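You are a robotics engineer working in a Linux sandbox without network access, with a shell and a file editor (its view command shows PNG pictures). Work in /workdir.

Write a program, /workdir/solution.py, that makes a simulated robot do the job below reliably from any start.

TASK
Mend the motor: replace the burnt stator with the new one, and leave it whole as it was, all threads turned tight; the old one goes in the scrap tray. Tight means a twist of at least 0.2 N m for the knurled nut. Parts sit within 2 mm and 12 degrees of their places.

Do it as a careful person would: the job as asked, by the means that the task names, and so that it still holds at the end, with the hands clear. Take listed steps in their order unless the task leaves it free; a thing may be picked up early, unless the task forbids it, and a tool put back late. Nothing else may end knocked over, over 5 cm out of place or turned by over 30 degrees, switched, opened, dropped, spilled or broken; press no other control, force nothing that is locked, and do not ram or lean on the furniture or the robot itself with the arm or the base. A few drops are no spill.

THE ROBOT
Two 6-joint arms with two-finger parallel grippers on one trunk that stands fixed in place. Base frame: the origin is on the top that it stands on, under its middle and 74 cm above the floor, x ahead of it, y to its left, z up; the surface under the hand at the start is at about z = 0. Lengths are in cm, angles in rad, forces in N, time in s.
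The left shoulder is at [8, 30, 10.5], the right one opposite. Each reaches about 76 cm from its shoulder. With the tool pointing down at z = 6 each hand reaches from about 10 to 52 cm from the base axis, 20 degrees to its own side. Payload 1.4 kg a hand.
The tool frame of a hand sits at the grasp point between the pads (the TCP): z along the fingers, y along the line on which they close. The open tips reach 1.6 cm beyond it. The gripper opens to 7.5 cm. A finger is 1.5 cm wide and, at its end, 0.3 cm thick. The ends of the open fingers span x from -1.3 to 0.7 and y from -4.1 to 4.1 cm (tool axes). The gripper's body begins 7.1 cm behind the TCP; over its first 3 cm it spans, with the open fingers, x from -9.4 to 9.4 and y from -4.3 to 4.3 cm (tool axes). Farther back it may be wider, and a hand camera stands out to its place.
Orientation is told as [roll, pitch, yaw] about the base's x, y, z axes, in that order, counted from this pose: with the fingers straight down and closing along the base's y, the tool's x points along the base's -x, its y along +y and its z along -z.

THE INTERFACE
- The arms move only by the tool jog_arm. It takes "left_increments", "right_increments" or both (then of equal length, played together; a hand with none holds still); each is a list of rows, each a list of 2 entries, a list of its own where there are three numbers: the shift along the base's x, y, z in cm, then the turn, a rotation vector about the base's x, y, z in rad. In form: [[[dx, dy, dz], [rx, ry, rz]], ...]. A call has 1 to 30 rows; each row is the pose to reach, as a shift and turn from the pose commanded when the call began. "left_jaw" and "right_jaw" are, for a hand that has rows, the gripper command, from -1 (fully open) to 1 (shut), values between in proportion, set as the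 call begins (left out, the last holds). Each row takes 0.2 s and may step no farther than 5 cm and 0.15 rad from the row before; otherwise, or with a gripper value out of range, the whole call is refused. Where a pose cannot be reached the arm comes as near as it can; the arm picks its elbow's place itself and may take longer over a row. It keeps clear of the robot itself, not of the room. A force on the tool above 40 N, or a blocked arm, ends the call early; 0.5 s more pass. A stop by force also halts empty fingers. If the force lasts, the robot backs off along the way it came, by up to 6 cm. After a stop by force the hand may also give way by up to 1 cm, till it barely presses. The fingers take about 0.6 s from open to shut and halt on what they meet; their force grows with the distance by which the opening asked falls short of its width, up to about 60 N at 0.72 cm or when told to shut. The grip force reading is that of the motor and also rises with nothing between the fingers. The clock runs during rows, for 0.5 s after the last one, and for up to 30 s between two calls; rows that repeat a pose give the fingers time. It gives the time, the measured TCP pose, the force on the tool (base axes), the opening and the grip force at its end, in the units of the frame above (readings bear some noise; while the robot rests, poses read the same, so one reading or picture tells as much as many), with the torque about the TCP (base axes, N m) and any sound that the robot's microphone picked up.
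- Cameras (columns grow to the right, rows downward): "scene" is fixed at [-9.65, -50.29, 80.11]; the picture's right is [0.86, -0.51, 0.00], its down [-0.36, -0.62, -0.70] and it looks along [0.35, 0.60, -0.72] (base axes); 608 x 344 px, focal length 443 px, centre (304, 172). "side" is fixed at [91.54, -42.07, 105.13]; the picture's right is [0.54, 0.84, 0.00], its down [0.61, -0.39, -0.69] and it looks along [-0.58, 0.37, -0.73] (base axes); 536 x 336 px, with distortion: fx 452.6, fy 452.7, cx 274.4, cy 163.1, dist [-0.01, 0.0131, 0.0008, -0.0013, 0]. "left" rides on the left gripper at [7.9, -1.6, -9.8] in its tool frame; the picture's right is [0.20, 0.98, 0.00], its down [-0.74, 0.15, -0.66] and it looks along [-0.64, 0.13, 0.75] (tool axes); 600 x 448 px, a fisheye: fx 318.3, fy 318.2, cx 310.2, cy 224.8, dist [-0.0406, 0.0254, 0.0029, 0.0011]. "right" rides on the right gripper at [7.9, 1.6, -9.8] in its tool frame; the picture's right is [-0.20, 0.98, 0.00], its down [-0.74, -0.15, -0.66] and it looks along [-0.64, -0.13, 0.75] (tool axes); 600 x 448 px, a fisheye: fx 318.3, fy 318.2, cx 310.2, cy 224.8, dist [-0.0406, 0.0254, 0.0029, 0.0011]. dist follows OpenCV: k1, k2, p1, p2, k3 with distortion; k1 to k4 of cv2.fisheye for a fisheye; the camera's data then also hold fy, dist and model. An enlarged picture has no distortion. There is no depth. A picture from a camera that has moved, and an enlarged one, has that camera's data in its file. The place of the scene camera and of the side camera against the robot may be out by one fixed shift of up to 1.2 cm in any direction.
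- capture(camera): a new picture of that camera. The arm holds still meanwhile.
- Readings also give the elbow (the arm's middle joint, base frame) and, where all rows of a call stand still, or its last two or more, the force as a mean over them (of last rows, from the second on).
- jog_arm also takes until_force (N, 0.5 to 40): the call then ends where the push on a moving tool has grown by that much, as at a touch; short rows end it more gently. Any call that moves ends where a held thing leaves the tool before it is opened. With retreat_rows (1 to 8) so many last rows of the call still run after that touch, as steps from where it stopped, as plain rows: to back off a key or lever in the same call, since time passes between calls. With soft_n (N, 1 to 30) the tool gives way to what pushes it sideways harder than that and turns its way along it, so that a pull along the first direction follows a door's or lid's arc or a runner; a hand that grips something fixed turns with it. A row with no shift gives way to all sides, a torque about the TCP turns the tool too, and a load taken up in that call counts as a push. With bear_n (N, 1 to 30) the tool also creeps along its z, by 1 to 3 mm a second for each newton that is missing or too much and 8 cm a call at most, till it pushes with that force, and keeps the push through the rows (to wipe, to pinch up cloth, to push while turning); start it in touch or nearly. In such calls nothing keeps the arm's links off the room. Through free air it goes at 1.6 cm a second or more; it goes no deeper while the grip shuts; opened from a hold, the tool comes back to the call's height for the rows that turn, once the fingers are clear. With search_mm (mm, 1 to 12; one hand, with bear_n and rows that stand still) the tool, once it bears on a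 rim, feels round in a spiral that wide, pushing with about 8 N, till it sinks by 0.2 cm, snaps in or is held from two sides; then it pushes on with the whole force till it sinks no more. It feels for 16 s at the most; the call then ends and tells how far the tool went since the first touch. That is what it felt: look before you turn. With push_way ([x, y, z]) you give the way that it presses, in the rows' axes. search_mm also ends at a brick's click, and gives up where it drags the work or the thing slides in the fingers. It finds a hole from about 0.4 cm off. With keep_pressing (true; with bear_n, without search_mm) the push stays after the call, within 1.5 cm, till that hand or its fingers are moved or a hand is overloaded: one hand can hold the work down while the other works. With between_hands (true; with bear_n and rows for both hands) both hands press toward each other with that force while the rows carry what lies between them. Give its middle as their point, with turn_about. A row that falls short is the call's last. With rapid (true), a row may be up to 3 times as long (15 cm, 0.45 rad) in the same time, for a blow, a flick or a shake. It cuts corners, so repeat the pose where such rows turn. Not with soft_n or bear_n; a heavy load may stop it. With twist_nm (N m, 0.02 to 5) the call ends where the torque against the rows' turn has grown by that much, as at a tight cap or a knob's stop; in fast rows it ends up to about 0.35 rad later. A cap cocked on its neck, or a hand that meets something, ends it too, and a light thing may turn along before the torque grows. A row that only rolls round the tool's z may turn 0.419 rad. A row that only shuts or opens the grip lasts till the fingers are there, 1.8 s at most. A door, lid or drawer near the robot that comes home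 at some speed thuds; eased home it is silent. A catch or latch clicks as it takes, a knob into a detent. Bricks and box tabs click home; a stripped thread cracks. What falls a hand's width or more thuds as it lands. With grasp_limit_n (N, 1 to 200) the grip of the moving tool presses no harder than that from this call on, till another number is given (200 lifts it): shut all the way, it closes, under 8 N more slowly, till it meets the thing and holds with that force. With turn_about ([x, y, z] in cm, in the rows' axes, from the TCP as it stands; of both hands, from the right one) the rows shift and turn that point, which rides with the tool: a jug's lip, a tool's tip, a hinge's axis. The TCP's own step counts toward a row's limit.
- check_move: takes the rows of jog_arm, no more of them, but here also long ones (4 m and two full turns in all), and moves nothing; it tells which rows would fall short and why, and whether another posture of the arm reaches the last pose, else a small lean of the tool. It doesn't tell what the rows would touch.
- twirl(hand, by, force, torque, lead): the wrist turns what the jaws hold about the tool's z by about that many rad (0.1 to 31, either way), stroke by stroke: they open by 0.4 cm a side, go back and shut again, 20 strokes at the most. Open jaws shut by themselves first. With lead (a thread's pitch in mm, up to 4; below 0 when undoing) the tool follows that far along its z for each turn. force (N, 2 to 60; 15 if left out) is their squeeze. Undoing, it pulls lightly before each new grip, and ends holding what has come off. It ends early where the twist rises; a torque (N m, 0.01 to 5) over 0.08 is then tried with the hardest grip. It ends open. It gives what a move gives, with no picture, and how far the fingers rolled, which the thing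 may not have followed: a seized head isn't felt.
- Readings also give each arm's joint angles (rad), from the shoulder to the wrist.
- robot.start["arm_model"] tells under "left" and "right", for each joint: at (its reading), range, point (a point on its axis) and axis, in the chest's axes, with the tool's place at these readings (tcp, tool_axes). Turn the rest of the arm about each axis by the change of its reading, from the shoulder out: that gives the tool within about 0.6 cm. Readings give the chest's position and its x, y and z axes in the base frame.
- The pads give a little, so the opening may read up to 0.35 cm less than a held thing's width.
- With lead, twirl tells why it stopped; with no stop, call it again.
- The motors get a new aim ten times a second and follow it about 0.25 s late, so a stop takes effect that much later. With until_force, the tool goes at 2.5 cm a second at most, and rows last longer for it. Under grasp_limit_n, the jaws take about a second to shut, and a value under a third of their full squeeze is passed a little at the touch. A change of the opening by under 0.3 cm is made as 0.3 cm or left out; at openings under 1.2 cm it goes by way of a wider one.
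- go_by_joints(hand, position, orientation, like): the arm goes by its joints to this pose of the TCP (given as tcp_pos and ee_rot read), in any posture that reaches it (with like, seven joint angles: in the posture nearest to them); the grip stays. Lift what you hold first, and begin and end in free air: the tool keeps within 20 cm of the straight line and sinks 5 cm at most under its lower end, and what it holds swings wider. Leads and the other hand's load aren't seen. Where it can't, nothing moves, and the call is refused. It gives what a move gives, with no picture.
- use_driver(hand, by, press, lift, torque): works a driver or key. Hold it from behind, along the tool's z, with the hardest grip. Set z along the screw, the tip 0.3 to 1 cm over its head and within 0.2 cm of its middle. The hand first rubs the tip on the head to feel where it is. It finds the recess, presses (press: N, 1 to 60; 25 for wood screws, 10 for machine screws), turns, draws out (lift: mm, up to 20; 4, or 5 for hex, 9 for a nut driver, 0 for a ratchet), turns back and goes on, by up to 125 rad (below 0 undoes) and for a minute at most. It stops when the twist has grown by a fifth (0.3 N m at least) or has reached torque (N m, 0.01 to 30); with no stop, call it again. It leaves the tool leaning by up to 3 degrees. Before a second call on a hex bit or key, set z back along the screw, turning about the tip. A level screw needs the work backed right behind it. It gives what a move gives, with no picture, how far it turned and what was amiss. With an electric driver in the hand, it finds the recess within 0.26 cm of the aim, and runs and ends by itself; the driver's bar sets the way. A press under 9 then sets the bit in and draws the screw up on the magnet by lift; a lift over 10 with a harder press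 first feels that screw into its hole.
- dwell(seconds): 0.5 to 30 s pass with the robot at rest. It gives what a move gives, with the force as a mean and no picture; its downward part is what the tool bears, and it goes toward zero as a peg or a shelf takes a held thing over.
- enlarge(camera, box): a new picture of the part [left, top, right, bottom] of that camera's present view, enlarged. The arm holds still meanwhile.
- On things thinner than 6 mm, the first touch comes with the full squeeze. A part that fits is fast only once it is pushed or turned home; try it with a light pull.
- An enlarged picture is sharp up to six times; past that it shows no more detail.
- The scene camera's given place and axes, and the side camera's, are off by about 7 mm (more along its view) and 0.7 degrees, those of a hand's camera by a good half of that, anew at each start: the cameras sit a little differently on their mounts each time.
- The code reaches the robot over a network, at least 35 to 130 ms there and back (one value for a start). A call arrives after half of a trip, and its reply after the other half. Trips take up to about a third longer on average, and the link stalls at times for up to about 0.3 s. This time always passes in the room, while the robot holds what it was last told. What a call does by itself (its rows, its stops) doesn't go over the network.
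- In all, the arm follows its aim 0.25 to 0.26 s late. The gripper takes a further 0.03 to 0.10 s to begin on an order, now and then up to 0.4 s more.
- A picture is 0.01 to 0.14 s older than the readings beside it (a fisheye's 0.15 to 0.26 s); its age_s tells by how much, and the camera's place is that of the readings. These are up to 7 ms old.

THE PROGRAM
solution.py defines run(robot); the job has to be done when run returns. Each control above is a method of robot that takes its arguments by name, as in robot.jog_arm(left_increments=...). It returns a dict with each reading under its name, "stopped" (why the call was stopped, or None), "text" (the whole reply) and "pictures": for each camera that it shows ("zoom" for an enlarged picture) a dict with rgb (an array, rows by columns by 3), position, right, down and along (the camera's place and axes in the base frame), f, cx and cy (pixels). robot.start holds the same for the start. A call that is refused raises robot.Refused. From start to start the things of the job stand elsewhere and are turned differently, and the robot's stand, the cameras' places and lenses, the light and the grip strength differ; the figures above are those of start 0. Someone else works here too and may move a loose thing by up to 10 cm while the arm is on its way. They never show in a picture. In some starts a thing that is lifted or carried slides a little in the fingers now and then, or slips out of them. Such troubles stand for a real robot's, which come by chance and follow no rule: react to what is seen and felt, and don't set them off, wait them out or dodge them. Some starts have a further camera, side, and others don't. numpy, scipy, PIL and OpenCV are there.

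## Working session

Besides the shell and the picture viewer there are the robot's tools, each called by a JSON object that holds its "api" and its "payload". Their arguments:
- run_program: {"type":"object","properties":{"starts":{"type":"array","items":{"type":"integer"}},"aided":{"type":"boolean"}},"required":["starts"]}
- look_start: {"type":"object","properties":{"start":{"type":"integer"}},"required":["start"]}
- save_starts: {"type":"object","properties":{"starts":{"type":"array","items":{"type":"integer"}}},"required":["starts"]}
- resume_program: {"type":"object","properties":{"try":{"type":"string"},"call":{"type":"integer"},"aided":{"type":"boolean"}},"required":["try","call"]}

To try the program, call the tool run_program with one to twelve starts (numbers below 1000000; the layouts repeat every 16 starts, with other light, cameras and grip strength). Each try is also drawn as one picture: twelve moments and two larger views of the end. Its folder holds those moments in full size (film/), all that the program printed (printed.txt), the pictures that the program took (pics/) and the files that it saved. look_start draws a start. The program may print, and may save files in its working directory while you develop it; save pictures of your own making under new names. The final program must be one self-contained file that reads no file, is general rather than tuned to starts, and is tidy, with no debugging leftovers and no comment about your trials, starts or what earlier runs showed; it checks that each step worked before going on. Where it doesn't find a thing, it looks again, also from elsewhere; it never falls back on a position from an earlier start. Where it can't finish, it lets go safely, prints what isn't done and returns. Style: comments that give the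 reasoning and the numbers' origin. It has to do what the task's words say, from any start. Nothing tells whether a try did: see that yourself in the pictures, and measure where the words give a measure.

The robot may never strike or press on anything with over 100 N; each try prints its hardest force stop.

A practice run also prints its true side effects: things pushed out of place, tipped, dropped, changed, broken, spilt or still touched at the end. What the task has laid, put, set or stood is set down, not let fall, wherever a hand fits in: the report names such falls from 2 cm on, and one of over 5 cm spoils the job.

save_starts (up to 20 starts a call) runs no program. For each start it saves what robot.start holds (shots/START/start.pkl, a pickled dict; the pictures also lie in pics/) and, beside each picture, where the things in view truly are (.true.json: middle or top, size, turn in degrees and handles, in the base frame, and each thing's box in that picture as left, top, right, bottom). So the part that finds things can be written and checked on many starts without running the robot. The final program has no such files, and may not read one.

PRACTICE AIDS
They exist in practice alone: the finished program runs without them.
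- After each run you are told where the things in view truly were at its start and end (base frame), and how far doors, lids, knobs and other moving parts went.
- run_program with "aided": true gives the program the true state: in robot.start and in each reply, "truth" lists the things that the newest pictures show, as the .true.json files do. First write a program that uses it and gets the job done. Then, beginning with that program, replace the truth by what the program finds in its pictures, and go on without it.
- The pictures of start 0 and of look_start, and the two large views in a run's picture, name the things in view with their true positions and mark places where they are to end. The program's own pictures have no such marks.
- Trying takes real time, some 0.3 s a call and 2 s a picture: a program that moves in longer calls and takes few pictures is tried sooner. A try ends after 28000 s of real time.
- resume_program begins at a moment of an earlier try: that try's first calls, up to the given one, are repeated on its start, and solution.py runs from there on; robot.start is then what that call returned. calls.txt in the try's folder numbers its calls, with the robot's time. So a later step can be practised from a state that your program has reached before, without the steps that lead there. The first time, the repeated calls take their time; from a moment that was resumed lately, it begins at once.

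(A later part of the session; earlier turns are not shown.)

```bash
cd /workdir; cat dev/src/60_job*
```

```text
# ---- The job ----

LEAD = 0.125 / (2 * np.pi)  # cm that the nut travels for each rad
TIGHT = 0.34  # N m: the 0.2 that is asked for, and the wrist's friction of up to 0.14


class Job(Handler):

    def persist(self, step, part):
        """Do a step until it has worked; a part that slips out is looked for and taken up again."""
        for _ in range(6):
            try:
                if step(part):
                    return
            except Slipped as slip:
                note("SLIPPED", slip)  #D
                self.recover(part)
        raise Trouble("%s does not work out for the %s" % (step.__name__.replace("_", " "), part.name))

    def recover(self, part):
        self.busy.open(jaws_for(part))
        self.seek(part)

    def measure(self, hand):
        """Where the held part is."""
        if not (self.sight(hand) and self.inspect(hand)):
            note("MEASURE FAILED")  #D
        return hand.pose @ hand.hold

    def aim(self, hand, z):
        """Bring the held part down to the height z, centred and upright over the shaft."""
        home = hand.part.home
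        for i in range(14):
            now = self.measure(hand)
            note("  aim", z, now.p - home.p * [1, 1, 0], np.degrees(now.to(home)[3:]))  #D
            # The chamfers take up 0.2 cm; the longer it takes, the more of that is used.
            if now.p[2] < z + 0.2 and apart(now.p, home.p) < 0.05 + 0.007 * i and now.lean < 0.012 + 0.001 * i:
                return
            goal = Pose(home.R, np.r_[home.p[:2], z + 0.45 * max(now.p[2] - z - 0.1, 0)])
            hand.follow([goal @ hand.hold.inv], step=0.8)

    def slip_on(self, hand):
        """Lower the held part along the shaft; tells whether it has come to rest on its seat."""
        part = hand.part
        for gate in part.gates:
            for attempt in range(4):
                self.aim(hand, gate + 0.3)
                pressed = self.lower(hand, (hand.pose @ hand.hold).p[2] - gate + 0.6, 0.6 + 0.2 * attempt)
                note("  gate", gate, (hand.pose @ hand.hold).p[2], pressed)  #D
                if (hand.pose @ hand.hold).p[2] < gate - 0.45:
                    break
                hand.shift(UP * (pressed + 0.8))
            else:
                return False
        pressed = 0
        for _ in range(3):
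            pressed += self.lower(hand, (hand.pose @ hand.hold).p[2] - part.seat + 1, 0.7)
            z = self.measure(hand).p[2]
            note("  seat", part.name, (hand.pose @ hand.hold).p - part.home.p, pressed)  #D
            if z < part.seat + 0.1:
                self.let_go(hand, pressed)
                return True
        hand.shift(UP * pressed)
        return False

    def seated(self, part):
        """Look whether a part is in its place: within 1.5 mm in height and 8 degrees in its turn."""
        hand, home = self.left, part.home
        part.place = home
        if self.busy is not hand or apart(hand.pose.p, home.p) > 2 or not (self.sight(hand) and self.look(hand, part, 1.0)):
            self.seek(part)
        note("SEATED?", part.name, part.place.p - home.p, np.degrees(wrap(part.place.yaw - home.yaw)))  #D
        return np.linalg.norm(part.place.p - home.p) < 0.15 and abs(wrap(part.place.yaw - home.yaw)) < 0.14

    def take_off(self, part):
        if self.bench.on_motor(part.place):
            wanted = self.motor_grips(part)
            self.park(self.fetch(part, wanted), self.tray_grips() if part is self.burnt else wanted)
        return not self.bench.on_motor(part.place)

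    def put_on(self, part):
        if self.bench.on_motor(part.place) and self.seated(part):
            return True
        wanted = self.motor_grips(part)
        hand = self.fetch(part, wanted)
        note("PUT ON", part.name)  #D
        self.travel(hand, part.home @ hand.hold.inv)
        if not self.slip_on(hand):
            self.park(hand, wanted)
            return False
        return self.seated(part)

    def note_turn(self, part, successor):
        """See how a part is turned on the shaft; the one that goes there later has to be turned alike."""
        if not self.look_on_shaft(part, part.home.R):
            raise Trouble("the %s is not to be seen" % part.name)
        part.home = successor.home = Pose(part.place.R, part.home.p)

    def tray_hand(self):
        return min(self.hands, key=lambda hand: apart(hand.base, self.bench.tray.p))

    def tray_place(self, grip):
        """The best place on the tray's floor for the burnt stator in this grip, with its effort."""
        floor = [self.bench.tray([x, y, FLOOR]) for x, y in ((0, 0), (2, 0), (-2, 0), (0, 1.3), (0, -1.3))]
        return min(((0.3 * apart(p, floor[0]) + self.effort(self.burnt, place, grip), place)
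                    for p in floor for place in all_ways_round(p)), key=lambda c: c[0])

    def tray_grips(self):
        """It may stand any way round in the tray, so only the hand's lean matters."""
        hand = self.tray_hand()
        efforts = {pitch: self.tray_place(Grip(hand, 0, pitch))[0] for pitch in PITCHES}
        grips = {grip: efforts[grip.pitch] for grip in all_grips([hand]) if efforts[grip.pitch] < np.inf}
        if not grips:
            raise Trouble("the scrap tray is out of reach")
        return grips

    def throw_out(self, part):
        """Stand a part in the tray, unless a look shows that it is in there."""
        def red(view, cells):
            image = overhead(view, FLOOR)
            seen = cells & (image.mean(2) > 0)
            note("  red", seen.sum(), (tint(image)[seen][:, 0] > 0.3).mean())  #D
            return seen.any() and (tint(image)[seen][:, 0] > 0.3).mean() > 0.8

        hand = self.tray_hand()
        self.find_tray([hand])
        if self.bench.level(part.place.p) == FLOOR and not self.look(hand, part, 1.6):
            self.seek(part)
        if self.bench.level(part.place.p) != FLOOR:
            hand = self.fetch(part, self.tray_grips())
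            if not self.set_down(hand, self.tray_place(hand.grip)[1], red):
                self.park(hand, self.tray_grips())
        return self.bench.level(part.place.p) == FLOOR

    def swing(self):
        """Half of the widest stroke that the wrist can make round the nut."""
        radius = round(apart(self.bench.motor.p, self.left.base))
        for half in (1.625, 1.5, 1.25, 1.0):
            if all(self.left.slack(radius, z, s * half, PITCHES[0]) > 0.06 for s in (-1, 1) for z in (9, TRAVEL)):
                return half
        return 0.75

    def turn_nut(self, angle, **options):
        """Swing the hand round the shaft, following the thread."""
        hand, axis = self.left, Pose(None, self.bench.motor.p)
        return hand.follow([axis @ Pose(spin(a), UP * LEAD * a) @ axis.inv @ hand.pose
                            for a in np.linspace(0, angle, int(abs(angle) / 0.135) + 2)[1:]], **options)

    def grip_nut(self, end, squeeze=45):
        """Shut the fingers on the nut, with the hand at one end (1 or -1) of its stroke."""
        hand, nut, motor = self.left, self.nut, self.bench.motor
        yaw = hand.bearing(motor.p) + end * self.swing()
        goal = stance(motor(UP * (nut.place.p[2] + nut.grip)), yaw)
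        if apart(hand.pose(UP * FINGER), motor.p) > 0.8 or self.busy is not hand:
            self.travel(hand, goal, jaws_for(nut))
        else:
            back = wrap(yaw - hand.bearing(motor.p)) - wrap(hand.pose.yaw - hand.bearing(motor.p))
            tips = motor(UP * hand.pose(UP * FINGER)[2])
            hand.follow([stance(tips, yaw - a) for a in np.linspace(back, 0, int(abs(back) / 0.135) + 2)[1:]])
        self.sight(hand)
        if not self.look(hand, nut, 0.8):
            return False
        goal = stance(motor(UP * (nut.place.p[2] + nut.grip)), yaw)
        hand.settle(goal, 0.12)
        return hand.shut(nut, squeeze)

    def nut_comes_away(self):
        """Pull lightly: on its thread the nut gives under 1 mm, a free one comes along."""
        hand = self.left
        z = hand.pose.p[2]
        hand.shift(UP * 0.8, 0.3)
        if 0.15 < hand.pose.p[2] - z < 0.45:
            hand.shift(UP * 0.4, 0.3)
            hand.shift(-UP * 0.4 * (hand.pose.p[2] - z < 0.45))
        note("  pull", hand.pose.p[2] - z)  #D
        if hand.pose.p[2] - z > 0.45:
            return True
        hand.shift(-UP * 0.8, 0.3)
        return False

    def unscrew(self, nut):
        hand = self.left
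        # It takes about six turns.
        for _ in range(int(45 / self.swing())):
            if not self.bench.on_motor(nut.place):
                return True
            if not self.grip_nut(-1):
                self.recover(nut)
                continue
            hold = hand.pose.inv @ Pose(spin(hand.pose.yaw), nut.place.p)
            self.turn_nut(2 * self.swing())
            # The thread ends 0.5 mm under the tip.
            if nut.place.p[2] > TIP - 0.5 and self.nut_comes_away():
                hand.part, hand.grip, hand.hold, nut.place = nut, Grip(hand, 0, PITCHES[0]), hold, None
                self.rise(hand)
                self.park(hand, {hand.grip: 0})
                return True
            hand.open(jaws_for(nut))
        return False

    def start_nut(self, nut):
        """Set the nut on the shaft's tip and turn it until the thread holds it."""
        wanted = {Grip(self.left, 0, PITCHES[0]): 0}
        hand = self.fetch(nut, wanted)
        nut.home = Pose(spin(hand.bearing(nut.home.p) + self.swing()), nut.home.p)
        note("START NUT")  #D
        for _ in range(3):
            self.travel(hand, nut.home @ hand.hold.inv)
            self.aim(hand, TIP + 0.3)
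            pressed = self.lower(hand, 1.2, 0.4)
            note("  rests", self.measure(hand).p, pressed)  #D
            self.turn_nut(-2 * self.swing(), twist_nm=TIGHT)
            hand.shift(UP * pressed)
            if not self.nut_comes_away():
                nut.place = Pose(None, self.bench.motor(UP * TIP))
                hand.open(jaws_for(nut))
                return True
        self.park(hand, wanted)
        return False

    def strain(self):
        """Turn on by a wrist's play at a time, and give the greatest twist that is met. The nut
        slides in the fingers at 0.4 to 0.55 N m, which spares the thread."""
        twists = []
        for _ in range(5):
            self.turn_nut(-0.04)
            twists.append(self.left.twist())
        note("STRAIN", twists)  #D
        return max(twists)

    def screw_on(self, nut):
        if not self.bench.on_motor(nut.place) and not self.start_nut(nut):
            return False
        squeeze = 45
        for stroke in range(int(45 / self.swing())):
            if not self.grip_nut(1, squeeze):
                self.recover(nut)
                return False
            over = nut.place.p[2] - nut.seat
            stopped = self.turn_nut(-2 * self.swing(), twist_nm=0.25)
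            twist = self.strain() if stopped or over < 0.03 else 0
            note("TWIST", bool(stopped), twist, over)  #D
            self.left.open(jaws_for(nut))
            if twist > TIGHT and over < 0.2:
                return self.seated(nut)
            # Stiff far above its seat, or not sinking: it sits askew and has to come off again.
            if twist > TIGHT or (stroke * self.swing() > 9 and over > 0.6):
                self.unscrew(nut)
                return False
            if twist > 0.2:
                squeeze = 60
        return False

    def steps(self):
        """What has to be done, in its order."""
        nut, collar, bell, spacer, burnt, new = self.bench.parts
        yield "find the things", self.get_bearings
        yield "unscrew the nut", partial(self.persist, self.unscrew, nut)
        for part, successor in (collar, None), (bell, bell), (spacer, None), (burnt, new):
            if successor:
                yield "see how the %s is turned" % part.name, partial(self.note_turn, part, successor)
            yield "take off the " + part.name, partial(self.persist, self.take_off, part)
        yield "put the burnt stator in the tray", partial(self.persist, self.throw_out, burnt)
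        for part in new, spacer, bell, collar:
            yield "put on the " + part.name, partial(self.persist, self.put_on, part)
        yield "screw the nut on tight", partial(self.persist, self.screw_on, nut)
        yield "see that the burnt stator is still in the tray", partial(self.persist, self.throw_out, burnt)

    def stand_back(self):
        """Put down what is still held, and take the hands away."""
        hand = self.busy
        if hand and hand.part:
            self.park(hand, {hand.grip: 0})
        elif hand:
            hand.open(max(hand.opening, 5))
        self.rest()


def run(robot):
    robot = Spy(robot)  #D
    job = Job(robot)
    steps = list(job.steps())
    steps = dev_steps(job, steps)  #D
    try:
        while steps:
            note("STEP", steps[0][0])  #D
            steps[0][1]()
            steps.pop(0)
            dev_save(job, len(steps))  #D
    except (Trouble, robot.Refused) as trouble:
        print("Stopped: %s. Not done: %s." % (trouble, "; ".join(name for name, _ in steps)))
    try:
        job.stand_back()
    except (Trouble, robot.Refused) as trouble:
        print("The hands are not clear: %s." % trouble)
```

```bash
cd /workdir; cat dev/src/50_handle*; cat dev/src/40_look*
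```

```text
# ---- Picking up, carrying and setting down ----

# The hand is turned by so many twelfths against the part, which puts the pads on a stator's flats.
Grip = namedtuple("Grip", "hand twelfths pitch")
SQUEEZE = 35  # N; all parts are of metal


def tool_pose(part, place, grip):
    # A fingertip is 1.2 cm wide: leaning more, its lower corner would touch what the part stands on.
    lift = 0.6 * (np.sin(grip.pitch) - np.sin(PITCHES[0]))
    return place @ stance(UP * (part.grip + lift), grip.twelfths * np.pi / 6, grip.pitch)


def all_grips(hands, pitches=PITCHES):
    return [Grip(hand, k, pitch) for hand in hands for k in range(12) for pitch in pitches]


def all_ways_round(p):
    return [Pose(spin(k * np.pi / 6), p) for k in range(12)]


def jaws_for(part):
    return min(2 * part.radius + 2, WIDE)


class Handler(Station):
    """Moves parts between the motor, the table and the tray."""

    def effort(self, part, place, grip):
        """How awkward it is to hold a part there, and straight above; infinite where it can't be done."""
        hand = grip.hand
        turn = wrap(place.yaw + grip.twelfths * np.pi / 6 - hand.bearing(place.p))
        radius = apart(place.p, hand.base)
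        if abs(turn) > 1.85 or radius > 58:
            return np.inf
        slack = min(hand.slack(round(radius), z, round(turn * 8) / 8, grip.pitch)
                    for z in (round(place.p[2] + part.grip), TRAVEL))
        room = self.bench.clearance(tool_pose(part, place, grip), jaws_for(part), part) if slack > 0.05 else 0
        if room < 0.5:
            return np.inf
        return (0.25 * turn ** 2 + 3 * (grip.pitch - PITCHES[0])
                + 4 * max(0, 0.25 - slack) + 0.6 * max(0, 2.5 - room))

    def motor_grips(self, part):
        """The grips with which a part can be put in its place, with their efforts."""
        efforts = {grip: self.effort(part, part.home, grip) for grip in all_grips([self.left], PITCHES[:1])}
        return {grip: effort for grip, effort in efforts.items() if effort < np.inf}

    def inspect(self, hand):
        """Measure how the held part sits in the fingers; it may have slid or swivelled."""
        part, place = hand.part, hand.pose @ hand.hold
        view = hand.picture(place(UP * part.height / 2), 1.25 * part.radius + 0.9)
        shaft = (TIP - place.p[2]) * self.bench.on_motor(place)
        for spread, swivels, reach in (0.4, [0], 0.02), (1.2, np.arange(-0.45, 0.46, 0.15), 0.08):
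            pads = Pose(None, UP * 1.1)
            guesses = [hand.mount @ pads @ Pose(rot([0, s, 0])) @ pads.inv @ hand.hold for s in swivels]
            T, agreement = part.find(view, guesses, spread, (0.5, 0.06, 0.1), about_one(reach, 0.01), shaft)
            d = hand.hold.to(hand.mount.inv @ T)  #D
            note("  inspect", part.name, agreement, d[:3], np.degrees(d[3:]), (view.pose @ T).p, truth(part))  #D
            if agreement > 0.6:
                hand.hold = hand.mount.inv @ T
                return True
        return False

    def well_held(self, hand):
        if not self.inspect(hand):
            return False
        off = hand.hold.to(tool_pose(hand.part, Pose(), hand.grip).inv)
        return np.linalg.norm(off[:3]) < 0.45 and np.linalg.norm(off[3:]) < 0.15

    def pick(self, part, grip):
        """Take a part and lift it; False if it does not stand as it was thought to."""
        hand, planned = grip.hand, part.place
        note("PICK", part.name, hand.side, grip[1:], planned.p)  #D
        self.travel(hand, tool_pose(part, planned, grip), jaws_for(part))
        if self.bench.on_motor(planned):
            self.sight(hand)
        # It is looked at from the travelling height, and again from just above it.
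        for spread, above, within in (1.6, part.height - part.grip + 1.2, 0.25), (0.8, 0, 0.1):
            if not self.look(hand, part, spread):
                self.seek(part)
                return False
            if apart(part.place.p, planned.p) > 1.5 or abs(wrap(part.place.yaw - planned.yaw)) > 0.2:
                return False
            goal = tool_pose(part, part.place, grip).raised(above)
            hand.follow([Pose(goal.R, np.r_[goal.p[:2], hand.pose.p[2]]), goal], step=1.5)
            hand.settle(goal, within)
        if not hand.shut(part, SQUEEZE):
            hand.open(jaws_for(part))
            return False
        hand.part, hand.grip, hand.hold, part.place = part, grip, hand.pose.inv @ part.place, None
        self.rise(hand)
        return True

    def lower(self, hand, depth, press):
        """Go down by depth, unless the arm stays behind its command by press (cm; about 12 N each)
        before. Gives how far it has stayed behind."""
        free, floor = hand.lag[2], hand.pose.p[2] - depth
        while hand.pose.p[2] > floor + 0.05 and free - hand.lag[2] < press:
            if hand.shift(-UP * np.clip(hand.pose.p[2] - floor, 0.15, 0.6 * press)):
                break
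        return free - hand.lag[2]

    def let_go(self, hand, pressed):
        """Take the push off, open, and note where the part stands."""
        part = hand.part
        hand.shift(UP * max(pressed - 0.15, 0))
        part.place = (hand.pose @ hand.hold).upright()
        hand.open(jaws_for(part) - 0.4)
        hand.shift(UP * (part.height + 1.5), 1.0)

    def set_down(self, hand, place, fit_for_it):
        """Stand the held part at a place, if a last look from above finds that fit for it."""
        part = hand.part
        note("SET", part.name, hand.side, place.p)  #D
        self.travel(hand, place @ hand.hold.inv)
        view = hand.picture()
        if not fit_for_it(view, apart(GRID, place.p) < part.radius + 1.5):
            return False
        self.inspect(hand)
        # Away from the motor the arm's height is known to 5 mm; the last of the way is felt.
        goal = place @ hand.hold.inv
        hand.follow([goal.raised(2.2)], step=2.0)
        hand.follow([goal.raised(1.0)], step=0.6)
        pressed = self.lower(hand, hand.pose.p[2] - goal.p[2] + 1.2, 0.4)
        if hand.pose.p[2] > goal.p[2] + 0.6:
            pressed += self.lower(hand, hand.pose.p[2] - goal.p[2] + 1.2, 0.4)
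        note("  down", hand.pose.p[2] - goal.p[2], pressed)  #D
        if pressed < 0.35 or hand.pose.p[2] > goal.p[2] + 1.1:
            return False
        self.let_go(hand, pressed)
        if not self.look(hand, part, 1.0):
            self.seek(part)
        return True

    def park(self, hand, wanted):
        """Stand the held part on the table where it can be taken again with one of the wanted grips."""
        bench, part, grip, takers = self.bench, hand.part, hand.grip, {g.hand for g in wanted}
        # Failing that, any grip of the same hand is a step forward.
        wanted = {g: wanted.get(g, 5) for g in all_grips(takers)}

        def bare(view, cells):
            return table_marks(view)[2][cells].mean() < 0.04

        for _ in range(6):
            spots = bench.spots(part)
            # Best near the motor and in the middle of the reach, but off the strip both hands share.
            costs = sum(((apart(spots, h.base) - 28) / 14) ** 2 for h in takers | {hand})
            costs += 0.04 * apart(spots, bench.motor.p) + 0.5 * (apart(spots, self.right.base) < 48)
            least, best = np.inf, None
            for i in np.argsort(costs):
                if costs[i] >= least:
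                    break
                for place in all_ways_round(spots[i]):
                    cost = costs[i] + self.effort(part, place, grip)
                    for g, then in wanted.items():
                        if cost + then < least and cost + then + self.effort(part, place, g) < least:
                            least, best = cost + then + self.effort(part, place, g), place
            if best is None:
                break
            if self.set_down(hand, best, bare):
                return
            bench.cover(best.p, 3)
        raise Trouble("there is no room for the " + part.name)

    def fetch(self, part, wanted):
        """Get a part into a hand with one of the wanted grips, by way of the table if need be."""
        for _ in range(8):
            efforts = {g: self.effort(part, part.place, g) + wanted.get(g, 5) for g in all_grips(self.hands)}
            grip = min(efforts, key=efforts.get)
            if efforts[grip] == np.inf:
                raise Trouble("the %s lies where no hand gets at it" % part.name)
            if self.pick(part, grip):
                if grip in wanted and self.well_held(grip.hand):
                    return grip.hand
                self.park(grip.hand, wanted)
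        raise Trouble("no good hold on the " + part.name)


# ---- Getting about, and finding things ----

class Station:
    """Two hands at a bench: moves them clear of everything and finds things with their cameras."""

    def __init__(self, robot):
        self.left, self.right = self.hands = Hand(robot, "left"), Hand(robot, "right")
        self.nut, self.collar, self.bell, self.spacer, self.burnt, self.new = parts = make_parts()
        self.bench = Bench(parts, [hand.base for hand in self.hands])
        self.busy = None  # only one hand at a time leaves its first lookout

    def lookout(self, hand, index, turn=0.0, radius=22):
        """High poses round the arm's base, from its own side (0) to the middle of the table (3)."""
        bearing = (0.7 - 0.55 * index) * (1 if hand is self.left else -1)
        return stance(hand.polar(bearing, radius, 19.8 - 0.2 * radius), bearing + turn, 0.1 + 0.01 * (radius - 22))

    def rest(self):
        if self.busy:
            self.travel(self.busy, self.lookout(self.busy, 0))
        self.busy = None

    def height(self, hand, pose):
        """The fingertips' height for passing there. An empty hand stays above the shaft; a part is
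        carried as low as is clear, just over the tray's rim or the bell, so that it cannot fall far."""
        if hand.part and apart(pose(UP * FINGER), self.bench.motor.p) > 2:
            for z in hand.part.grip + 3.7, hand.part.grip + 5.8:
                if self.bench.clearance(at_height(pose, z), hand.opening, hand.part, hand.hold) > 1.2:
                    return z
        return TRAVEL

    def rise(self, hand):
        """Straight up to the travelling height; slowly, as a held part may be on the shaft."""
        top = at_height(hand.pose, self.height(hand, hand.pose))
        for _ in range(4):
            if hand.pose.p[2] > top.p[2] - 0.35:
                return
            hand.follow([top], step=0.6 if hand.part else 1.5)
        if hand.pose.p[2] < top.p[2] - 0.6:
            raise Trouble("the %s hand does not come up" % hand.side)

    def route(self, hand, goal):
        """Poses a row apart that swing round the arm's base to the goal."""
        def polar(pose):
            tips = pose(UP * FINGER)
            return np.r_[hand.bearing(tips), apart(tips, hand.base), max(tips[2], TRAVEL),
                         wrap(pose.yaw - hand.bearing(tips)), rotvec(spin(-pose.yaw) @ pose.R @ DOWN)]

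        def posed(v):
            R = spin(v[0] + v[3]) @ rot(v[4:]) @ DOWN
            return Pose(R, hand.polar(*v[:3]) - R[:, 2] * FINGER)

        a, b = polar(hand.pose), polar(goal)
        # The leaflet is all that stands this high: the arm draws in as far as it takes to pass it.
        for radius in (99, 34, 30, 26, 22):
            corners = [a] + [np.r_[v[0], min(v[1], radius), v[2:]] for v in (a, b)] + [b]
            path = [posed(a)]
            for u, v in zip(corners, corners[1:]):
                d = np.abs(v - u)
                rows = int(np.ceil(max(np.hypot(d[0] * max(u[1], v[1]), d[1]) / 2.8, d[2] / 2.8,
                                       (d[0] + d[3] + d[4:].sum()) / 0.13)))
                path += map(posed, np.linspace(u, v, rows + 1)[1:])
            if not self.bench.motor:
                break
            room = [self.bench.clearance(pose, hand.opening, hand.part, hand.hold) for pose in path]
            if min(room) > min(1.5, room[0], room[-1]) - 0.2:
                break
        if not hand.part:
            return path
        # The arm follows a row or two late, so it is sent up that much early and down that much late.
        heights = [self.height(hand, pose) for pose in path]
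        return [at_height(pose, max(heights[max(i - 2, 0):i + 3])) for i, pose in enumerate(path)]

    def travel(self, hand, goal, opening=None):
        """Rise, and go to above the goal."""
        if self.busy is not hand:
            self.rest()
        self.busy = hand
        self.rise(hand)
        path = self.route(hand, goal)
        stopped = hand.follow(path, opening=opening)
        if stopped or hand.settle(path[-1], 0.5, 3) > 1.5:
            raise Trouble("the %s hand does not get to where it should: %s" % (hand.side, stopped))

    def looking_round(self, hands, near):
        """Take the hands from lookout to lookout. Each is the one that shows most of the table that
        has not been seen well yet, above all near a point."""
        bench, X = self.bench, GRID[::15, ::15].reshape(-1, 3)
        X = X[(np.min([apart(X, hand.base) for hand in self.hands], axis=0) < 54) & (lookup(bench.from_leaflet, X) > 0)]
        doubt, posts = 0.02 + np.exp(-apart(X, near) / 7), []
        for hand, index, turn, radius in product(hands, range(4), (0, -1.125, 1.125), (22, 32)):
            pose = self.lookout(hand, index, turn, radius)
            if hand.slack(radius, 14, turn, PITCHES[0]) > 0.05 and bench.clearance(pose, WIDE) > 2:
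                camera = pose @ hand.mount.inv
                shown = hand.lens.colours(camera.inv(X)[None])[0, :, 0]
                shown *= ~behind(bench.motor.inv(X), bench.motor.inv(camera.p), 3.5, 0, 9)
                # Parts show well up to 30 cm away, and hardly at 50.
                posts.append((hand, pose, shown * np.clip((50 - np.linalg.norm(X - camera.p, axis=1)) / 20, 0, 1)))
        for _ in range(min(len(posts), 16)):
            gains = [doubt @ shown * (1.3 if hand is self.busy else 1) for hand, _, shown in posts]
            hand, pose, shown = posts.pop(np.argmax(gains))
            self.travel(hand, pose, WIDE)
            yield hand
            doubt *= 1 - 0.8 * shown

    def survey(self, hand, indices):
        views = []
        for index in indices:
            self.travel(hand, self.lookout(hand, index), WIDE)
            if hand.mount is hand.told:
                hand.calibrate()
            views.append(hand.picture())
        if hand.mount is hand.told:
            raise Trouble("the %s camera does not show its fingers" % hand.side)
        return views

    def chart(self, hand, views):
        for view in views:
            view.pose = hand.true(view.read) @ hand.mount.inv
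            self.bench.add(view)

    def motor_in(self, views):
        """Place the motor where the left arm's readings have it, and learn that arm's error."""
        hand, sightings = self.left, []
        turns = [quarter + d for quarter in (0, np.pi / 2) for d in np.arange(-0.12, 0.121, 0.04)]
        for view in views:
            view.pose = view.read @ hand.mount.inv
            for score, place in [c for c in plates_in(view) if apart(c[1].p, hand.base) < 46][:2]:
                T, agreement = match(view, motor_outline, [view.pose.inv @ place @ Pose(spin(t)) for t in turns],
                                     2.0, (3, 0.15, 0.15), about_one(0.06, 0.03))
                note("motor?", place.p, score, agreement)  #D
                if agreement > 0.65:
                    sightings.append((score + agreement, view, T))
        if not sightings:
            return False
        sightings.sort(key=lambda s: -s[0])
        first = sightings[0][1].pose @ sightings[0][2]
        # The plate looks the same turned by half; its x axis is taken to point away from the robot.
        away = first.yaw + np.pi * (np.cos(first.yaw - heading(first.p)) < 0)
        pairs = []
        for _, view, T in sightings:
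            seen = view.pose @ T
            if apart(seen.p, first.p) < 5 and abs(np.sin(seen.yaw - away)) < 0.15:
                pairs.append((view, (T @ Pose(spin(np.pi * (np.cos(seen.yaw - away) < 0)))).inv @ hand.mount))
        # The readings' places (good to 0.25 cm) and yaws (0.04 rad) both tell how the plate is turned.
        read = np.array([view.read.p for view, _ in pairs]) @ [1, 1j, 0]
        seen = np.array([tool.p for _, tool in pairs]) @ [1, 1j, 0]
        yaw = np.angle(np.vdot(seen - seen.mean(), read - read.mean()) / 0.25 ** 2
                       + sum(np.exp(1j * (view.read.yaw - tool.yaw)) for view, tool in pairs) / 0.04 ** 2)
        middle = read.mean() - np.exp(1j * yaw) * seen.mean()
        self.bench.motor = Pose(spin(yaw), [middle.real, middle.imag, 0])
        hand.learn(pairs[0][0], self.bench.motor @ pairs[0][1] @ hand.mount.inv)
        note("motor", self.bench.motor.p, np.degrees(yaw), hand.error[:3], np.degrees(hand.error[3:]))  #D
        return True

    def sight(self, hand, first=False):
        """Learn the arm's present error from the motor's plate; good to about 0.3 mm from above it."""
        motor = self.bench.motor
        view = hand.picture(motor(UP * 3), 15) if apart(hand.pose.p, motor.p) > 16 else hand.picture()
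        searches = [(0.8, [0], [1], (0.5, 0.02, 0.02)),
                    (2.0, [-0.03, 0, 0.03], about_one(0.04, 0.02), (1, 0.04, 0.04))]
        if first:
            searches = [(6.0, np.arange(-0.12, 0.121, 0.04), about_one(0.1, 0.025), (3, 0.12, 0.12))]
        for spread, turns, scales, sigma in searches:
            T, agreement = match(view, motor_outline if first else plate_outline,
                                 [view.pose.inv @ motor @ Pose(spin(t)) for t in turns], spread, sigma, scales)
            before = hand.pose  #D
            if agreement > 0.65:
                hand.learn(view, motor @ T.inv)
            note("  sight", agreement, before.to(hand.pose)[:3], np.degrees(before.to(hand.pose)[3:]))  #D
            if agreement > 0.65:
                return True
        return False

    def look(self, hand, part, spread):
        """Measure a part that stands within spread (cm) of its place; on the shaft, only its height is open."""
        place = part.place
        view = hand.picture(place(UP * part.height / 2), 1.4 * part.radius + spread + 0.3)
        if self.bench.on_motor(place):
            heights = np.arange(max(part.seat, place.p[2] - spread), max(part.seat, place.p[2]) + spread, 0.25)
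            guesses = [view.pose.inv @ Pose(place.R, self.bench.motor(UP * z)) for z in heights]
            T, agreement = part.find(view, guesses, 0.3, (np.array([0.07, 0.07, 0.5]), 0.02, 0.2),
                                     shaft=TIP - place.p[2])
        else:
            guess = view.pose.inv @ place.raised(self.bench.level(place.p) - place.p[2])
            T, agreement = part.find(view, [guess], spread, (np.array([spread, spread, 0.4]), 0.02, 0.2),
                                     about_one(0.5 * spread / np.linalg.norm(guess.p), 0.02))
        seen = view.pose @ T
        note("  look", part.name, agreement, seen.p, np.degrees([seen.yaw, seen.lean]), truth(part))  #D
        if agreement > 0.6 and seen.lean < 0.12:
            part.place = seen.upright()
            return True
        return False

    def spot(self, hand, part, last):
        """Search the hand's present view for a part; those nearest to its last place count a little more."""
        part.place, view = None, hand.picture()
        found = [(score - 0.005 * apart(place.p, last.p), place)
                 for z in (0, PLATE[2]) for score, place in parts_in(view, part, z)
                 if self.bench.could_stand(place) and np.linalg.norm(place.p - view.pose.p) < 50]
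        for _, place in sorted(found, key=lambda c: -c[0])[:4]:
            part.place = Pose(last.R, place.p)
            if self.look(hand, part, 1.2):
                return True
            part.place = None
        return False

    def look_on_shaft(self, part, R):
        """Look from up to three sides whether a part is on the shaft, at its seat or above."""
        hand, motor = self.left, self.bench.motor
        for turn in (0, 0.7, -0.7):
            self.travel(hand, stance(motor.p, hand.bearing(motor.p) + turn), WIDE)
            self.sight(hand)
            for z in np.arange(part.seat, TIP, 2.4):
                part.place = Pose(R, motor(UP * z))
                if self.look(hand, part, 1.3):
                    return True
        part.place = None
        return False

    def seek(self, part):
        """Find a part whose place is not known, or which is not there any more."""
        motor = self.bench.motor
        last, part.place = part.place or motor, None
        note("SEEK", part.name, last.p)  #D
        self.rise(self.busy)
        if self.spot(self.busy, part, last):
            return
        if last is not motor and apart(last.p, motor.p) < 2 and self.look_on_shaft(part, last.R):
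            return
        if not any(self.spot(hand, part, last) for hand in self.looking_round(self.hands, last.p)):
            raise Trouble("the %s is not to be found" % part.name)

    def find_tray(self, hands, views=()):
        """Take the best view of the tray: of these, or of new ones until one shows all of it."""
        found = [candidate for view in views for candidate in trays_in(view)]
        lookouts = self.looking_round(hands, self.bench.tray.p if self.bench.tray else np.array([30, 0]))
        for count in range(12):
            score, place = max(found, key=lambda c: c[0], default=(0, None))
            note("tray", score, place and place.p, truth("scrap tray"))  #D
            if score > max(0.8 - 0.05 * count, 0.55):
                self.bench.tray = place
                return
            found += trays_in(next(lookouts, self.busy).picture())
        raise Trouble("the scrap tray is not to be found")

    def get_bearings(self):
        """Find the motor, both arms' errors, the bare table, the new stator and the tray."""
        for hand in self.hands:
            # The hands begin beside the motor's top: first up, then back to the robot.
            hand.follow([hand.pose.moved(np.array([-1, 0, 3, 0, 0, 0])), self.lookout(hand, 0)], opening=WIDE)
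        views = self.survey(self.left, range(4))
        if not self.motor_in(views):
            views += self.survey(self.left, (3.5, 2.5, 1.5, 0.5))
            if not self.motor_in(views):
                raise Trouble("the motor is not to be found")
        self.chart(self.left, views)
        motor = self.bench.motor
        for part in self.bench.parts:
            part.home = motor @ Pose(spin(np.pi), UP * part.seat)
            part.place = None if part is self.new else part.home
        views = self.survey(self.right, range(4))
        for index in (3, 2, 3.5, 1):
            post = self.lookout(self.right, index)
            turn = np.clip(wrap(heading(motor.p - post.p) - post.yaw), -1.3, 1.3)
            self.travel(self.right, self.lookout(self.right, index, turn))
            if self.sight(self.right, first=True):
                break
        else:
            raise Trouble("the right hand does not see the motor")
        self.chart(self.right, views)
        self.find_tray(self.hands, views)
        self.seek(self.new)
```

```bash
cd /workdir; cat dev/src/30_hand*; cat dev/src/27_bench*
```

```text
# ---- The arms ----

# All grips lean outward by 10 degrees or more: straight down, the arm is stretched over the motor.
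PITCHES = (0.17, 0.33, 0.5)
TRAVEL = 12.4  # fingertips at this height take the bell's rim 1 cm clear over the shaft
WIDE = 7.5


class Trouble(Exception):
    """A step cannot be done."""


class Slipped(Trouble):
    """A part has left the fingers."""


def stance(tips, yaw, pitch=PITCHES[0]):
    """The tool's pose with its fingertips at a point."""
    R = spin(yaw) @ rot([0, -pitch, 0]) @ DOWN
    return Pose(R, tips - R[:, 2] * FINGER)


def at_height(pose, z):
    return pose.raised(z - pose(UP * FINGER)[2])


class Hand:
    """One arm. Poses given to it and read from it are true ones: the difference to the motors'
    readings is learnt from pictures of the motor's plate."""

    def __init__(self, robot, side):
        self.robot, self.side = robot, side
        model, chest = robot.start["arm_model"][side], np.array(robot.start["chest position"])
        real = [i for i, axis in enumerate(model["axis"]) if any(axis)]
        self.points, self.axes = np.array(model["point"])[real] + chest, unit(np.array(model["axis"])[real])
        self.at, self.limits = np.array(model["at"])[real], np.array(model["range"])[real]
        self.home = Pose(np.array(model["tool_axes"]).T, model["tcp"] + chest)
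        self.base = self.points[0] * [1, 1, 0]
        self.take(robot.start)
        self.lens = View(robot.start["pictures"][side])
        self.mount = self.told = self.lens.pose.inv @ self.read  # the tool in the camera's frame
        # Shift and turn from the read pose to the true one. Gravity bends the arm in its own
        # plane, so in axes that swing with that plane they stay the same within 2 mm and 0.5 deg.
        self.error = np.zeros(6)
        self.lag = np.zeros(3)  # how far the command has run ahead of the reading since the start
        self.part = self.grip = self.hold = None  # what it holds, how, and that part's pose in the tool's frame
        # The lens also tells where a part would show whole: clear of the open fingers and of the edge.
        self.lens.clear[:] = 1
        for finger in (-1, 1):
            self.lens.black_out(self.told(finger_points(WIDE, finger)))
        self.lens.clear = cv2.erode(self.lens.clear, np.ones((45, 45)), borderValue=0)

    def take(self, reply):
        self.reply = reply
        self.read = Pose(Rotation.from_euler("xyz", reply[self.side + "_ee_rot"]).as_matrix() @ DOWN,
                         reply[self.side + "_tcp_pos"])
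        self.opening = reply[self.side + "_opening"]

    def bearing(self, p):
        return heading(p - self.base)

    def polar(self, bearing, radius, z):
        return self.base + spin(bearing) @ [radius, 0, z]

    def plane(self, p):
        return np.kron(np.eye(2), spin(self.bearing(p)))

    def true(self, read):
        return read.moved(self.plane(read.p) @ self.error)

    @property
    def pose(self):
        return self.true(self.read)

    def as_read(self, pose):
        return pose.moved(-self.plane(pose.p) @ self.error)

    def learn(self, view, camera):
        """Take note that the camera truly had this pose when it took the picture."""
        self.error = self.plane(view.read.p).T @ view.read.to(camera @ self.mount)
        view.pose = camera

    def kinematics(self, q):
        """Tool pose and Jacobian at joint angles q."""
        chain, points, axes = Pose(), [], []
        for point, axis, turn in zip(self.points, self.axes, q - self.at):
            points.append(chain(point))
            axes.append(chain.R @ axis)
            R = rot(axis * turn)
            chain = chain @ Pose(R, point - R @ point)
        tool = chain @ self.home
        return tool, np.vstack([np.cross(axes, tool.p - points).T, np.transpose(axes)])

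    @lru_cache(None)
    def slack(self, radius, z, turn, pitch):
        """How far (rad) the joints stay from their ends, and the elbow from stretching, with the
        fingertips this far out and the tool turned by so much from there. Below 0: out of reach."""
        goal, q = self.as_read(stance(self.polar(0, radius, z), turn, pitch)), self.at.copy()
        scale = np.array([1, 1, 1, 20, 20, 20.0])
        for _ in range(30):
            tool, J = self.kinematics(q)
            miss, J = tool.to(goal) * scale, J * scale[:, None]
            if np.linalg.norm(miss) < 0.02:
                return min((q - self.limits[:, 0]).min(), (self.limits[:, 1] - q).min(), q[2] - 0.45)
            step = np.linalg.solve(J.T @ J + 0.5 * np.eye(6), J.T @ miss)
            q = q + step * min(1, 0.5 / np.abs(step).max())
        return -1.0

    def jog(self, rows, opening=None, **options):
        """Play rows of shift and turn; tells why they were stopped, if they were."""
        if opening is not None:
            options[self.side + "_jaw"] = float(np.clip(1 - 2 * opening / WIDE, -1, 1))
        options[self.side + "_increments"] = [[list(map(float, row[:3])), list(map(float, row[3:]))] for row in rows]
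        before = self.read.p
        self.take(self.robot.jog_arm(**options))
        if not self.reply["stopped"]:
            self.lag = self.lag + rows[-1][:3] - (self.read.p - before)
        jog_note(self, rows, options)  #D
        if self.part and self.opening < 2 * self.part.radius - 0.9:
            part, part.place = self.part, (self.pose @ self.hold).upright()
            self.part = self.hold = None
            raise Slipped(part.name + " slipped out of the fingers")
        return self.reply["stopped"]

    def shift(self, d, step=0.5):
        n = int(np.linalg.norm(d) / step) + 1
        return self.jog([np.r_[d, 0, 0, 0] * (i + 1) / n for i in range(n)])

    def follow(self, poses, start=None, step=3.0, turn=0.14, **options):
        """Pass through true poses. Rows count from the last command, so whatever the arm lags
        behind that is carried along, unless start says where the last command was aimed."""
        path = [self.as_read(start) if start else self.read]
        for goal in map(self.as_read, poses):
            first, d = path[-1], path[-1].to(goal)
            n = int(max(np.linalg.norm(d[:3]) / step, np.linalg.norm(d[3:]) / turn)) + 1
            path += [first.moved(d * (i + 1) / n) for i in range(n)]
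        for i in range(0, len(path) - 1, 30):
            if self.jog([path[i].to(p) for p in path[i + 1:i + 31]], **options):
                break
        return self.reply["stopped"]

    def settle(self, goal, within, tries=4):
        """Joint friction leaves the tool up to 3 mm short, so the rest is asked for again."""
        for _ in range(tries):
            miss = self.pose.to(goal)
            if np.linalg.norm(miss[:3]) < within and np.linalg.norm(miss[3:]) < within / 8:
                break
            self.follow([goal], step=1.5)
        return np.linalg.norm(goal.p - self.pose.p)

    def shut(self, part, force):
        """Close the fingers; tells whether they hold something as wide as the part."""
        self.jog([np.zeros(6)] * 2, 0, grasp_limit_n=force)
        return -0.45 < self.opening - 2 * part.radius < 0.25  # the pads give by up to 0.35

    def open(self, width):
        self.part = self.hold = None
        self.jog([np.zeros(6)] * 2, min(width, WIDE))

    def twist(self):
        """The torque about the vertical, at rest."""
        self.take(self.robot.dwell(seconds=0.5))
        return self.reply[self.side + "_wrist_torque"][2]

    def picture(self, about=None, radius=0.0):
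        """A picture of the hand's camera, enlarged round a ball if one is given."""
        camera = self.pose @ self.mount.inv
        if about is None:
            view = View(self.robot.capture(camera=self.side)["pictures"][self.side])
        else:
            centre = camera.inv(about)
            half = np.clip(self.lens.f[0] * radius / np.linalg.norm(centre), 45, 200)
            u, v = np.clip(self.lens.pix(centre), half, np.array([self.lens.w, self.lens.h]) - half)
            box = [int(u - half), int(v - half), int(u + half), int(v + half)]
            view = View(self.robot.enlarge(camera=self.side, box=box)["pictures"]["zoom"])
        # The picture tells the camera's place by the joints as they are now; they creep a little.
        view.read = view.pose @ self.told
        self.read, self.lag = view.read, self.lag - (view.read.p - self.read.p)
        view.pose = self.pose @ self.mount.inv
        if about is None:
            for side in (-1, 1):
                view.black_out(self.mount(finger_points(self.opening, side)))
            if self.part:
                view.black_out((self.mount @ self.hold)(self.part.body()))
        return view

    def calibrate(self):
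        """Find the fingers in the picture: the camera sits up to 9 mm from where it is said to."""
        view = self.picture(self.pose(UP * 0.8), 5.2)
        mount, agreement = match(view, lambda eye: finger_outline(self.opening, eye), [self.told], 1.3,
                                 (0.5, 0.006, 0.006), np.arange(0.91, 1.095, 0.01))
        note("mount", self.side, mount.inv.p - self.told.inv.p, agreement)  #D
        if agreement > 0.8:
            self.mount = mount
        return agreement > 0.8


# ---- The table from above ----

CELL = 0.2
GRID = np.stack(np.meshgrid(np.arange(0, 66, CELL), np.arange(-50, 66, CELL), [0.0], indexing="ij"), -1)[:, :, 0]


def overhead(view, z):
    """The picture as a map of the level z: what lies at that height shows in its true shape."""
    return view.colours(view.pose.inv(GRID + UP * z))


def offsets(radius):
    steps = np.arange(-int(radius / CELL), int(radius / CELL) + 1) * CELL
    return np.stack(np.meshgrid(steps, steps, indexing="ij"), -1)


def average(image, mask):
    return cv2.filter2D(image.astype(np.float32), -1, (mask / mask.sum()).astype(np.float32))


def peaks(score, least, gap):
    """Cells that score best within gap, best first."""
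    size = 2 * int(gap / CELL) + 1
    cells = np.argwhere((score > least) & (score == cv2.dilate(score, np.ones((size, size)))))
    return sorted(map(tuple, cells), key=lambda cell: -score[cell])


def rectangles(mask, half, z):
    """Scores and poses of rectangles with these half sides that are set along the inside of their
    rim and clear just outside it."""
    scores, yaws = [], np.arange(18) * np.pi / 18
    for yaw in yaws:
        out = (np.abs(offsets(np.hypot(*half) + 3) @ spin(yaw)[:2, :2]) - half).max(-1)
        inner, outer = (out < 0) & (out > -2.5), (out > 0) & (out < 2)
        kernel = inner / inner.sum() - outer / outer.sum()
        scores.append(cv2.filter2D(mask.astype(np.float32), -1, kernel.astype(np.float32)))
    best, way = np.max(scores, axis=0), np.argmax(scores, axis=0)
    return [(best[c], Pose(spin(yaws[way[c]]), GRID[c] + UP * z)) for c in peaks(best, 0.35, 6)]


def plates_in(view):
    red, blue = np.moveaxis(tint(overhead(view, PLATE[2])), -1, 0)
    return rectangles((blue > 0.15) & (red < 0), PLATE[:2], 0)


def trays_in(view):
    red, blue = np.moveaxis(tint(overhead(view, TRAY[2] - 0.5)), -1, 0)
    return rectangles((red > 0.5) & (blue > -0.25), TRAY[:2], 0)


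def parts_in(view, part, z=0.0):
    """Scores and places of rings like the part's face, for a part that stands on the level z."""
    image = overhead(view, z + part.height)
    gx, gy = cv2.Sobel(image, -1, 0, 1, scale=1 / 8), cv2.Sobel(image, -1, 1, 0, scale=1 / 8)
    strength = (gx * gx + gy * gy).mean(2) + 15
    fields = (gx * gx - gy * gy).mean(2) / strength, (2 * gx * gy).mean(2) / strength
    xy = offsets(part.radius + 0.5)
    r, angle = np.linalg.norm(xy, axis=-1), np.arctan2(xy[..., 1], xy[..., 0])
    rims = []
    for radius in part.face:
        band = np.exp(-0.5 * ((r - radius) / 0.12) ** 2)
        rims.append(sum(cv2.filter2D(field, -1, (band * way / band.sum()).astype(np.float32))
                        for field, way in zip(fields, (np.cos(2 * angle), np.sin(2 * angle)))))
    score = np.minimum(*rims)
    found = [(score[c], Pose(None, GRID[c] + UP * z)) for c in peaks(score, 0.3, 2)]
    return [(s, place) for s, place in found if part.coloured(view, view.pose.inv @ place)]


def table_marks(view):
    """Cells that show the table's own colour, cells that show something light without it, and
    cells that show another colour. The table is what fills most of the camera's near view."""
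    image = cv2.medianBlur(overhead(view, 0), 5)
    light, hue = image.mean(2), tint(image)
    near = (light > 45) & (apart(GRID, view.pose.p) < 28)
    table = np.median(hue[near], axis=0)
    share = hue @ table / (table @ table)  # 1 on the table; 0 on grey, and where it glares
    aside = np.linalg.norm(hue - share[..., None] * table, axis=-1)
    plain = (aside < 0.13) & (light > 25)
    white = plain & (share < 0.3) & (light > 1.25 * np.median(light[near]))
    return plain & (share > 0.35), white, (share < -0.8) | (aside > 0.3)


def distances(mask):
    """How far (cm) each cell is from the nearest one of the mask."""
    return cv2.distanceTransform((~mask).astype(np.uint8), cv2.DIST_L2, 5) * CELL


def lookup(chart, X):
    cell = np.clip(np.rint((X - GRID[0, 0])[..., :2] / CELL).astype(int), 0, np.array(chart.shape) - 1)
    return chart[cell[..., 0], cell[..., 1]]


class Bench:
    """What is known to stand on the table, and where it is bare."""

    def __init__(self, parts, bases):
        self.parts, self.bases = parts, bases
        self.motor = self.tray = None
        self.bare = np.zeros(GRID.shape[:2], bool)
        self.white = self.bare.copy()

    def add(self, view):
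        bare, white, _ = table_marks(view)
        self.bare |= bare
        self.white |= white
        # Specks on the table are under 1.5 cm wide.
        covered = cv2.morphologyEx((~self.bare).astype(np.uint8), cv2.MORPH_OPEN, np.ones((7, 7))) > 0
        self.free = distances(covered)
        # The leaflet is the largest white patch where no picture shows the table.
        _, labels, stats, _ = cv2.connectedComponentsWithStats((self.white & ~self.bare).astype(np.uint8))
        leaflet = np.zeros(labels.shape, np.uint8)
        if len(stats) > 1:
            patch = labels == stats[1:, cv2.CC_STAT_AREA].argmax() + 1
            cv2.fillConvexPoly(leaflet, cv2.convexHull(cv2.findNonZero(patch.astype(np.uint8))), 1)
        leaflet = (leaflet > 0) & covered
        self.from_leaflet = distances(leaflet) - distances(~leaflet)

    def on_motor(self, place):
        return apart(place.p, self.motor.p) < 0.8

    def level(self, p):
        """The height of what a part would stand on: the plate, the tray's floor or the table."""
        for place, size, z in (self.motor, PLATE, PLATE[2]), (self.tray, TRAY, FLOOR):
            if place and (np.abs(place.inv(p)[:2]) < size[:2]).all():
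                return z
        return 0.0

    def could_stand(self, place):
        """Whether a place is on what lies there, off the leaflet and not another part's."""
        return (abs(self.level(place.p) - place.p[2]) < 0.6 and lookup(self.from_leaflet, place.p) > 0
                and apart(place.p, self.motor.p) > 3.3
                and all(apart(place.p, part.place.p) > part.radius + 0.5 for part in self.parts if part.place))

    def clearance(self, pose, opening, but=None, hold=None):
        """Room (cm) between a hand and everything except one part, which it may be holding."""
        X = pose(hand_points(round(opening, 1)))
        if hold:
            X = np.vstack([X, (pose @ hold)(but.body())])
        # Upright cylinders: the robot's pole, and its shoulders as wide as the arm keeps off them.
        posts = [((0, 0), 5, 99)] + [(base, 8, 16) for base in self.bases]
        straddling = apart(pose(UP * FINGER), self.motor.p) < 1.5
        posts += [(part.place.p, max(part.radius, 1.3), part.place.p[2] + part.height) for part in self.parts
                  if part is not but and part.place and not (straddling and self.on_motor(part.place))]
        if not straddling:
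            # Flange and shaft; the shaft is taken as thick enough not to pass between the hand's points.
            posts += [(self.motor.p, 2.9, 3.9), (self.motor.p, 1.3, TIP)]
        room = [np.maximum(apart(X, p) - r, X[:, 2] - top).min() for p, r, top in posts]
        # The leaflet leans back by about 20 degrees.
        room.append((lookup(self.from_leaflet, X) + 0.3 * X[:, 2]).min())
        for place, size in (self.motor, PLATE), (self.tray, TRAY):
            if place:
                out = (np.abs(place.inv(X)[:, :2]) - size[:2]).max(1)
                # Only the rim is in the way of a hand that reaches into the tray or onto the plate.
                room.append(np.maximum(np.maximum(out, -out - 0.3), X[:, 2] - size[2]).min())
        return min(room)

    def spots(self, part):
        """Places on a 2 cm grid with bare table for a part and the fingers round it."""
        X = GRID[::10, ::10].reshape(-1, 3)
        good = (lookup(self.free, X) > part.radius + 2.5) & (apart(X, self.motor.p) > 12)
        for other in self.parts:
            if other is not part and other.place:
                good &= apart(X, other.place.p) > part.radius + other.radius + 4
        if self.tray:
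            good &= (np.abs(self.tray.inv(X)[:, :2]) - TRAY[:2]).max(1) > part.radius + 2.5
        return X[good]

    def cover(self, centre, radius):
        """Take note that something stands there."""
        self.free = np.minimum(self.free, np.maximum(apart(GRID, centre) - radius, 0))
```

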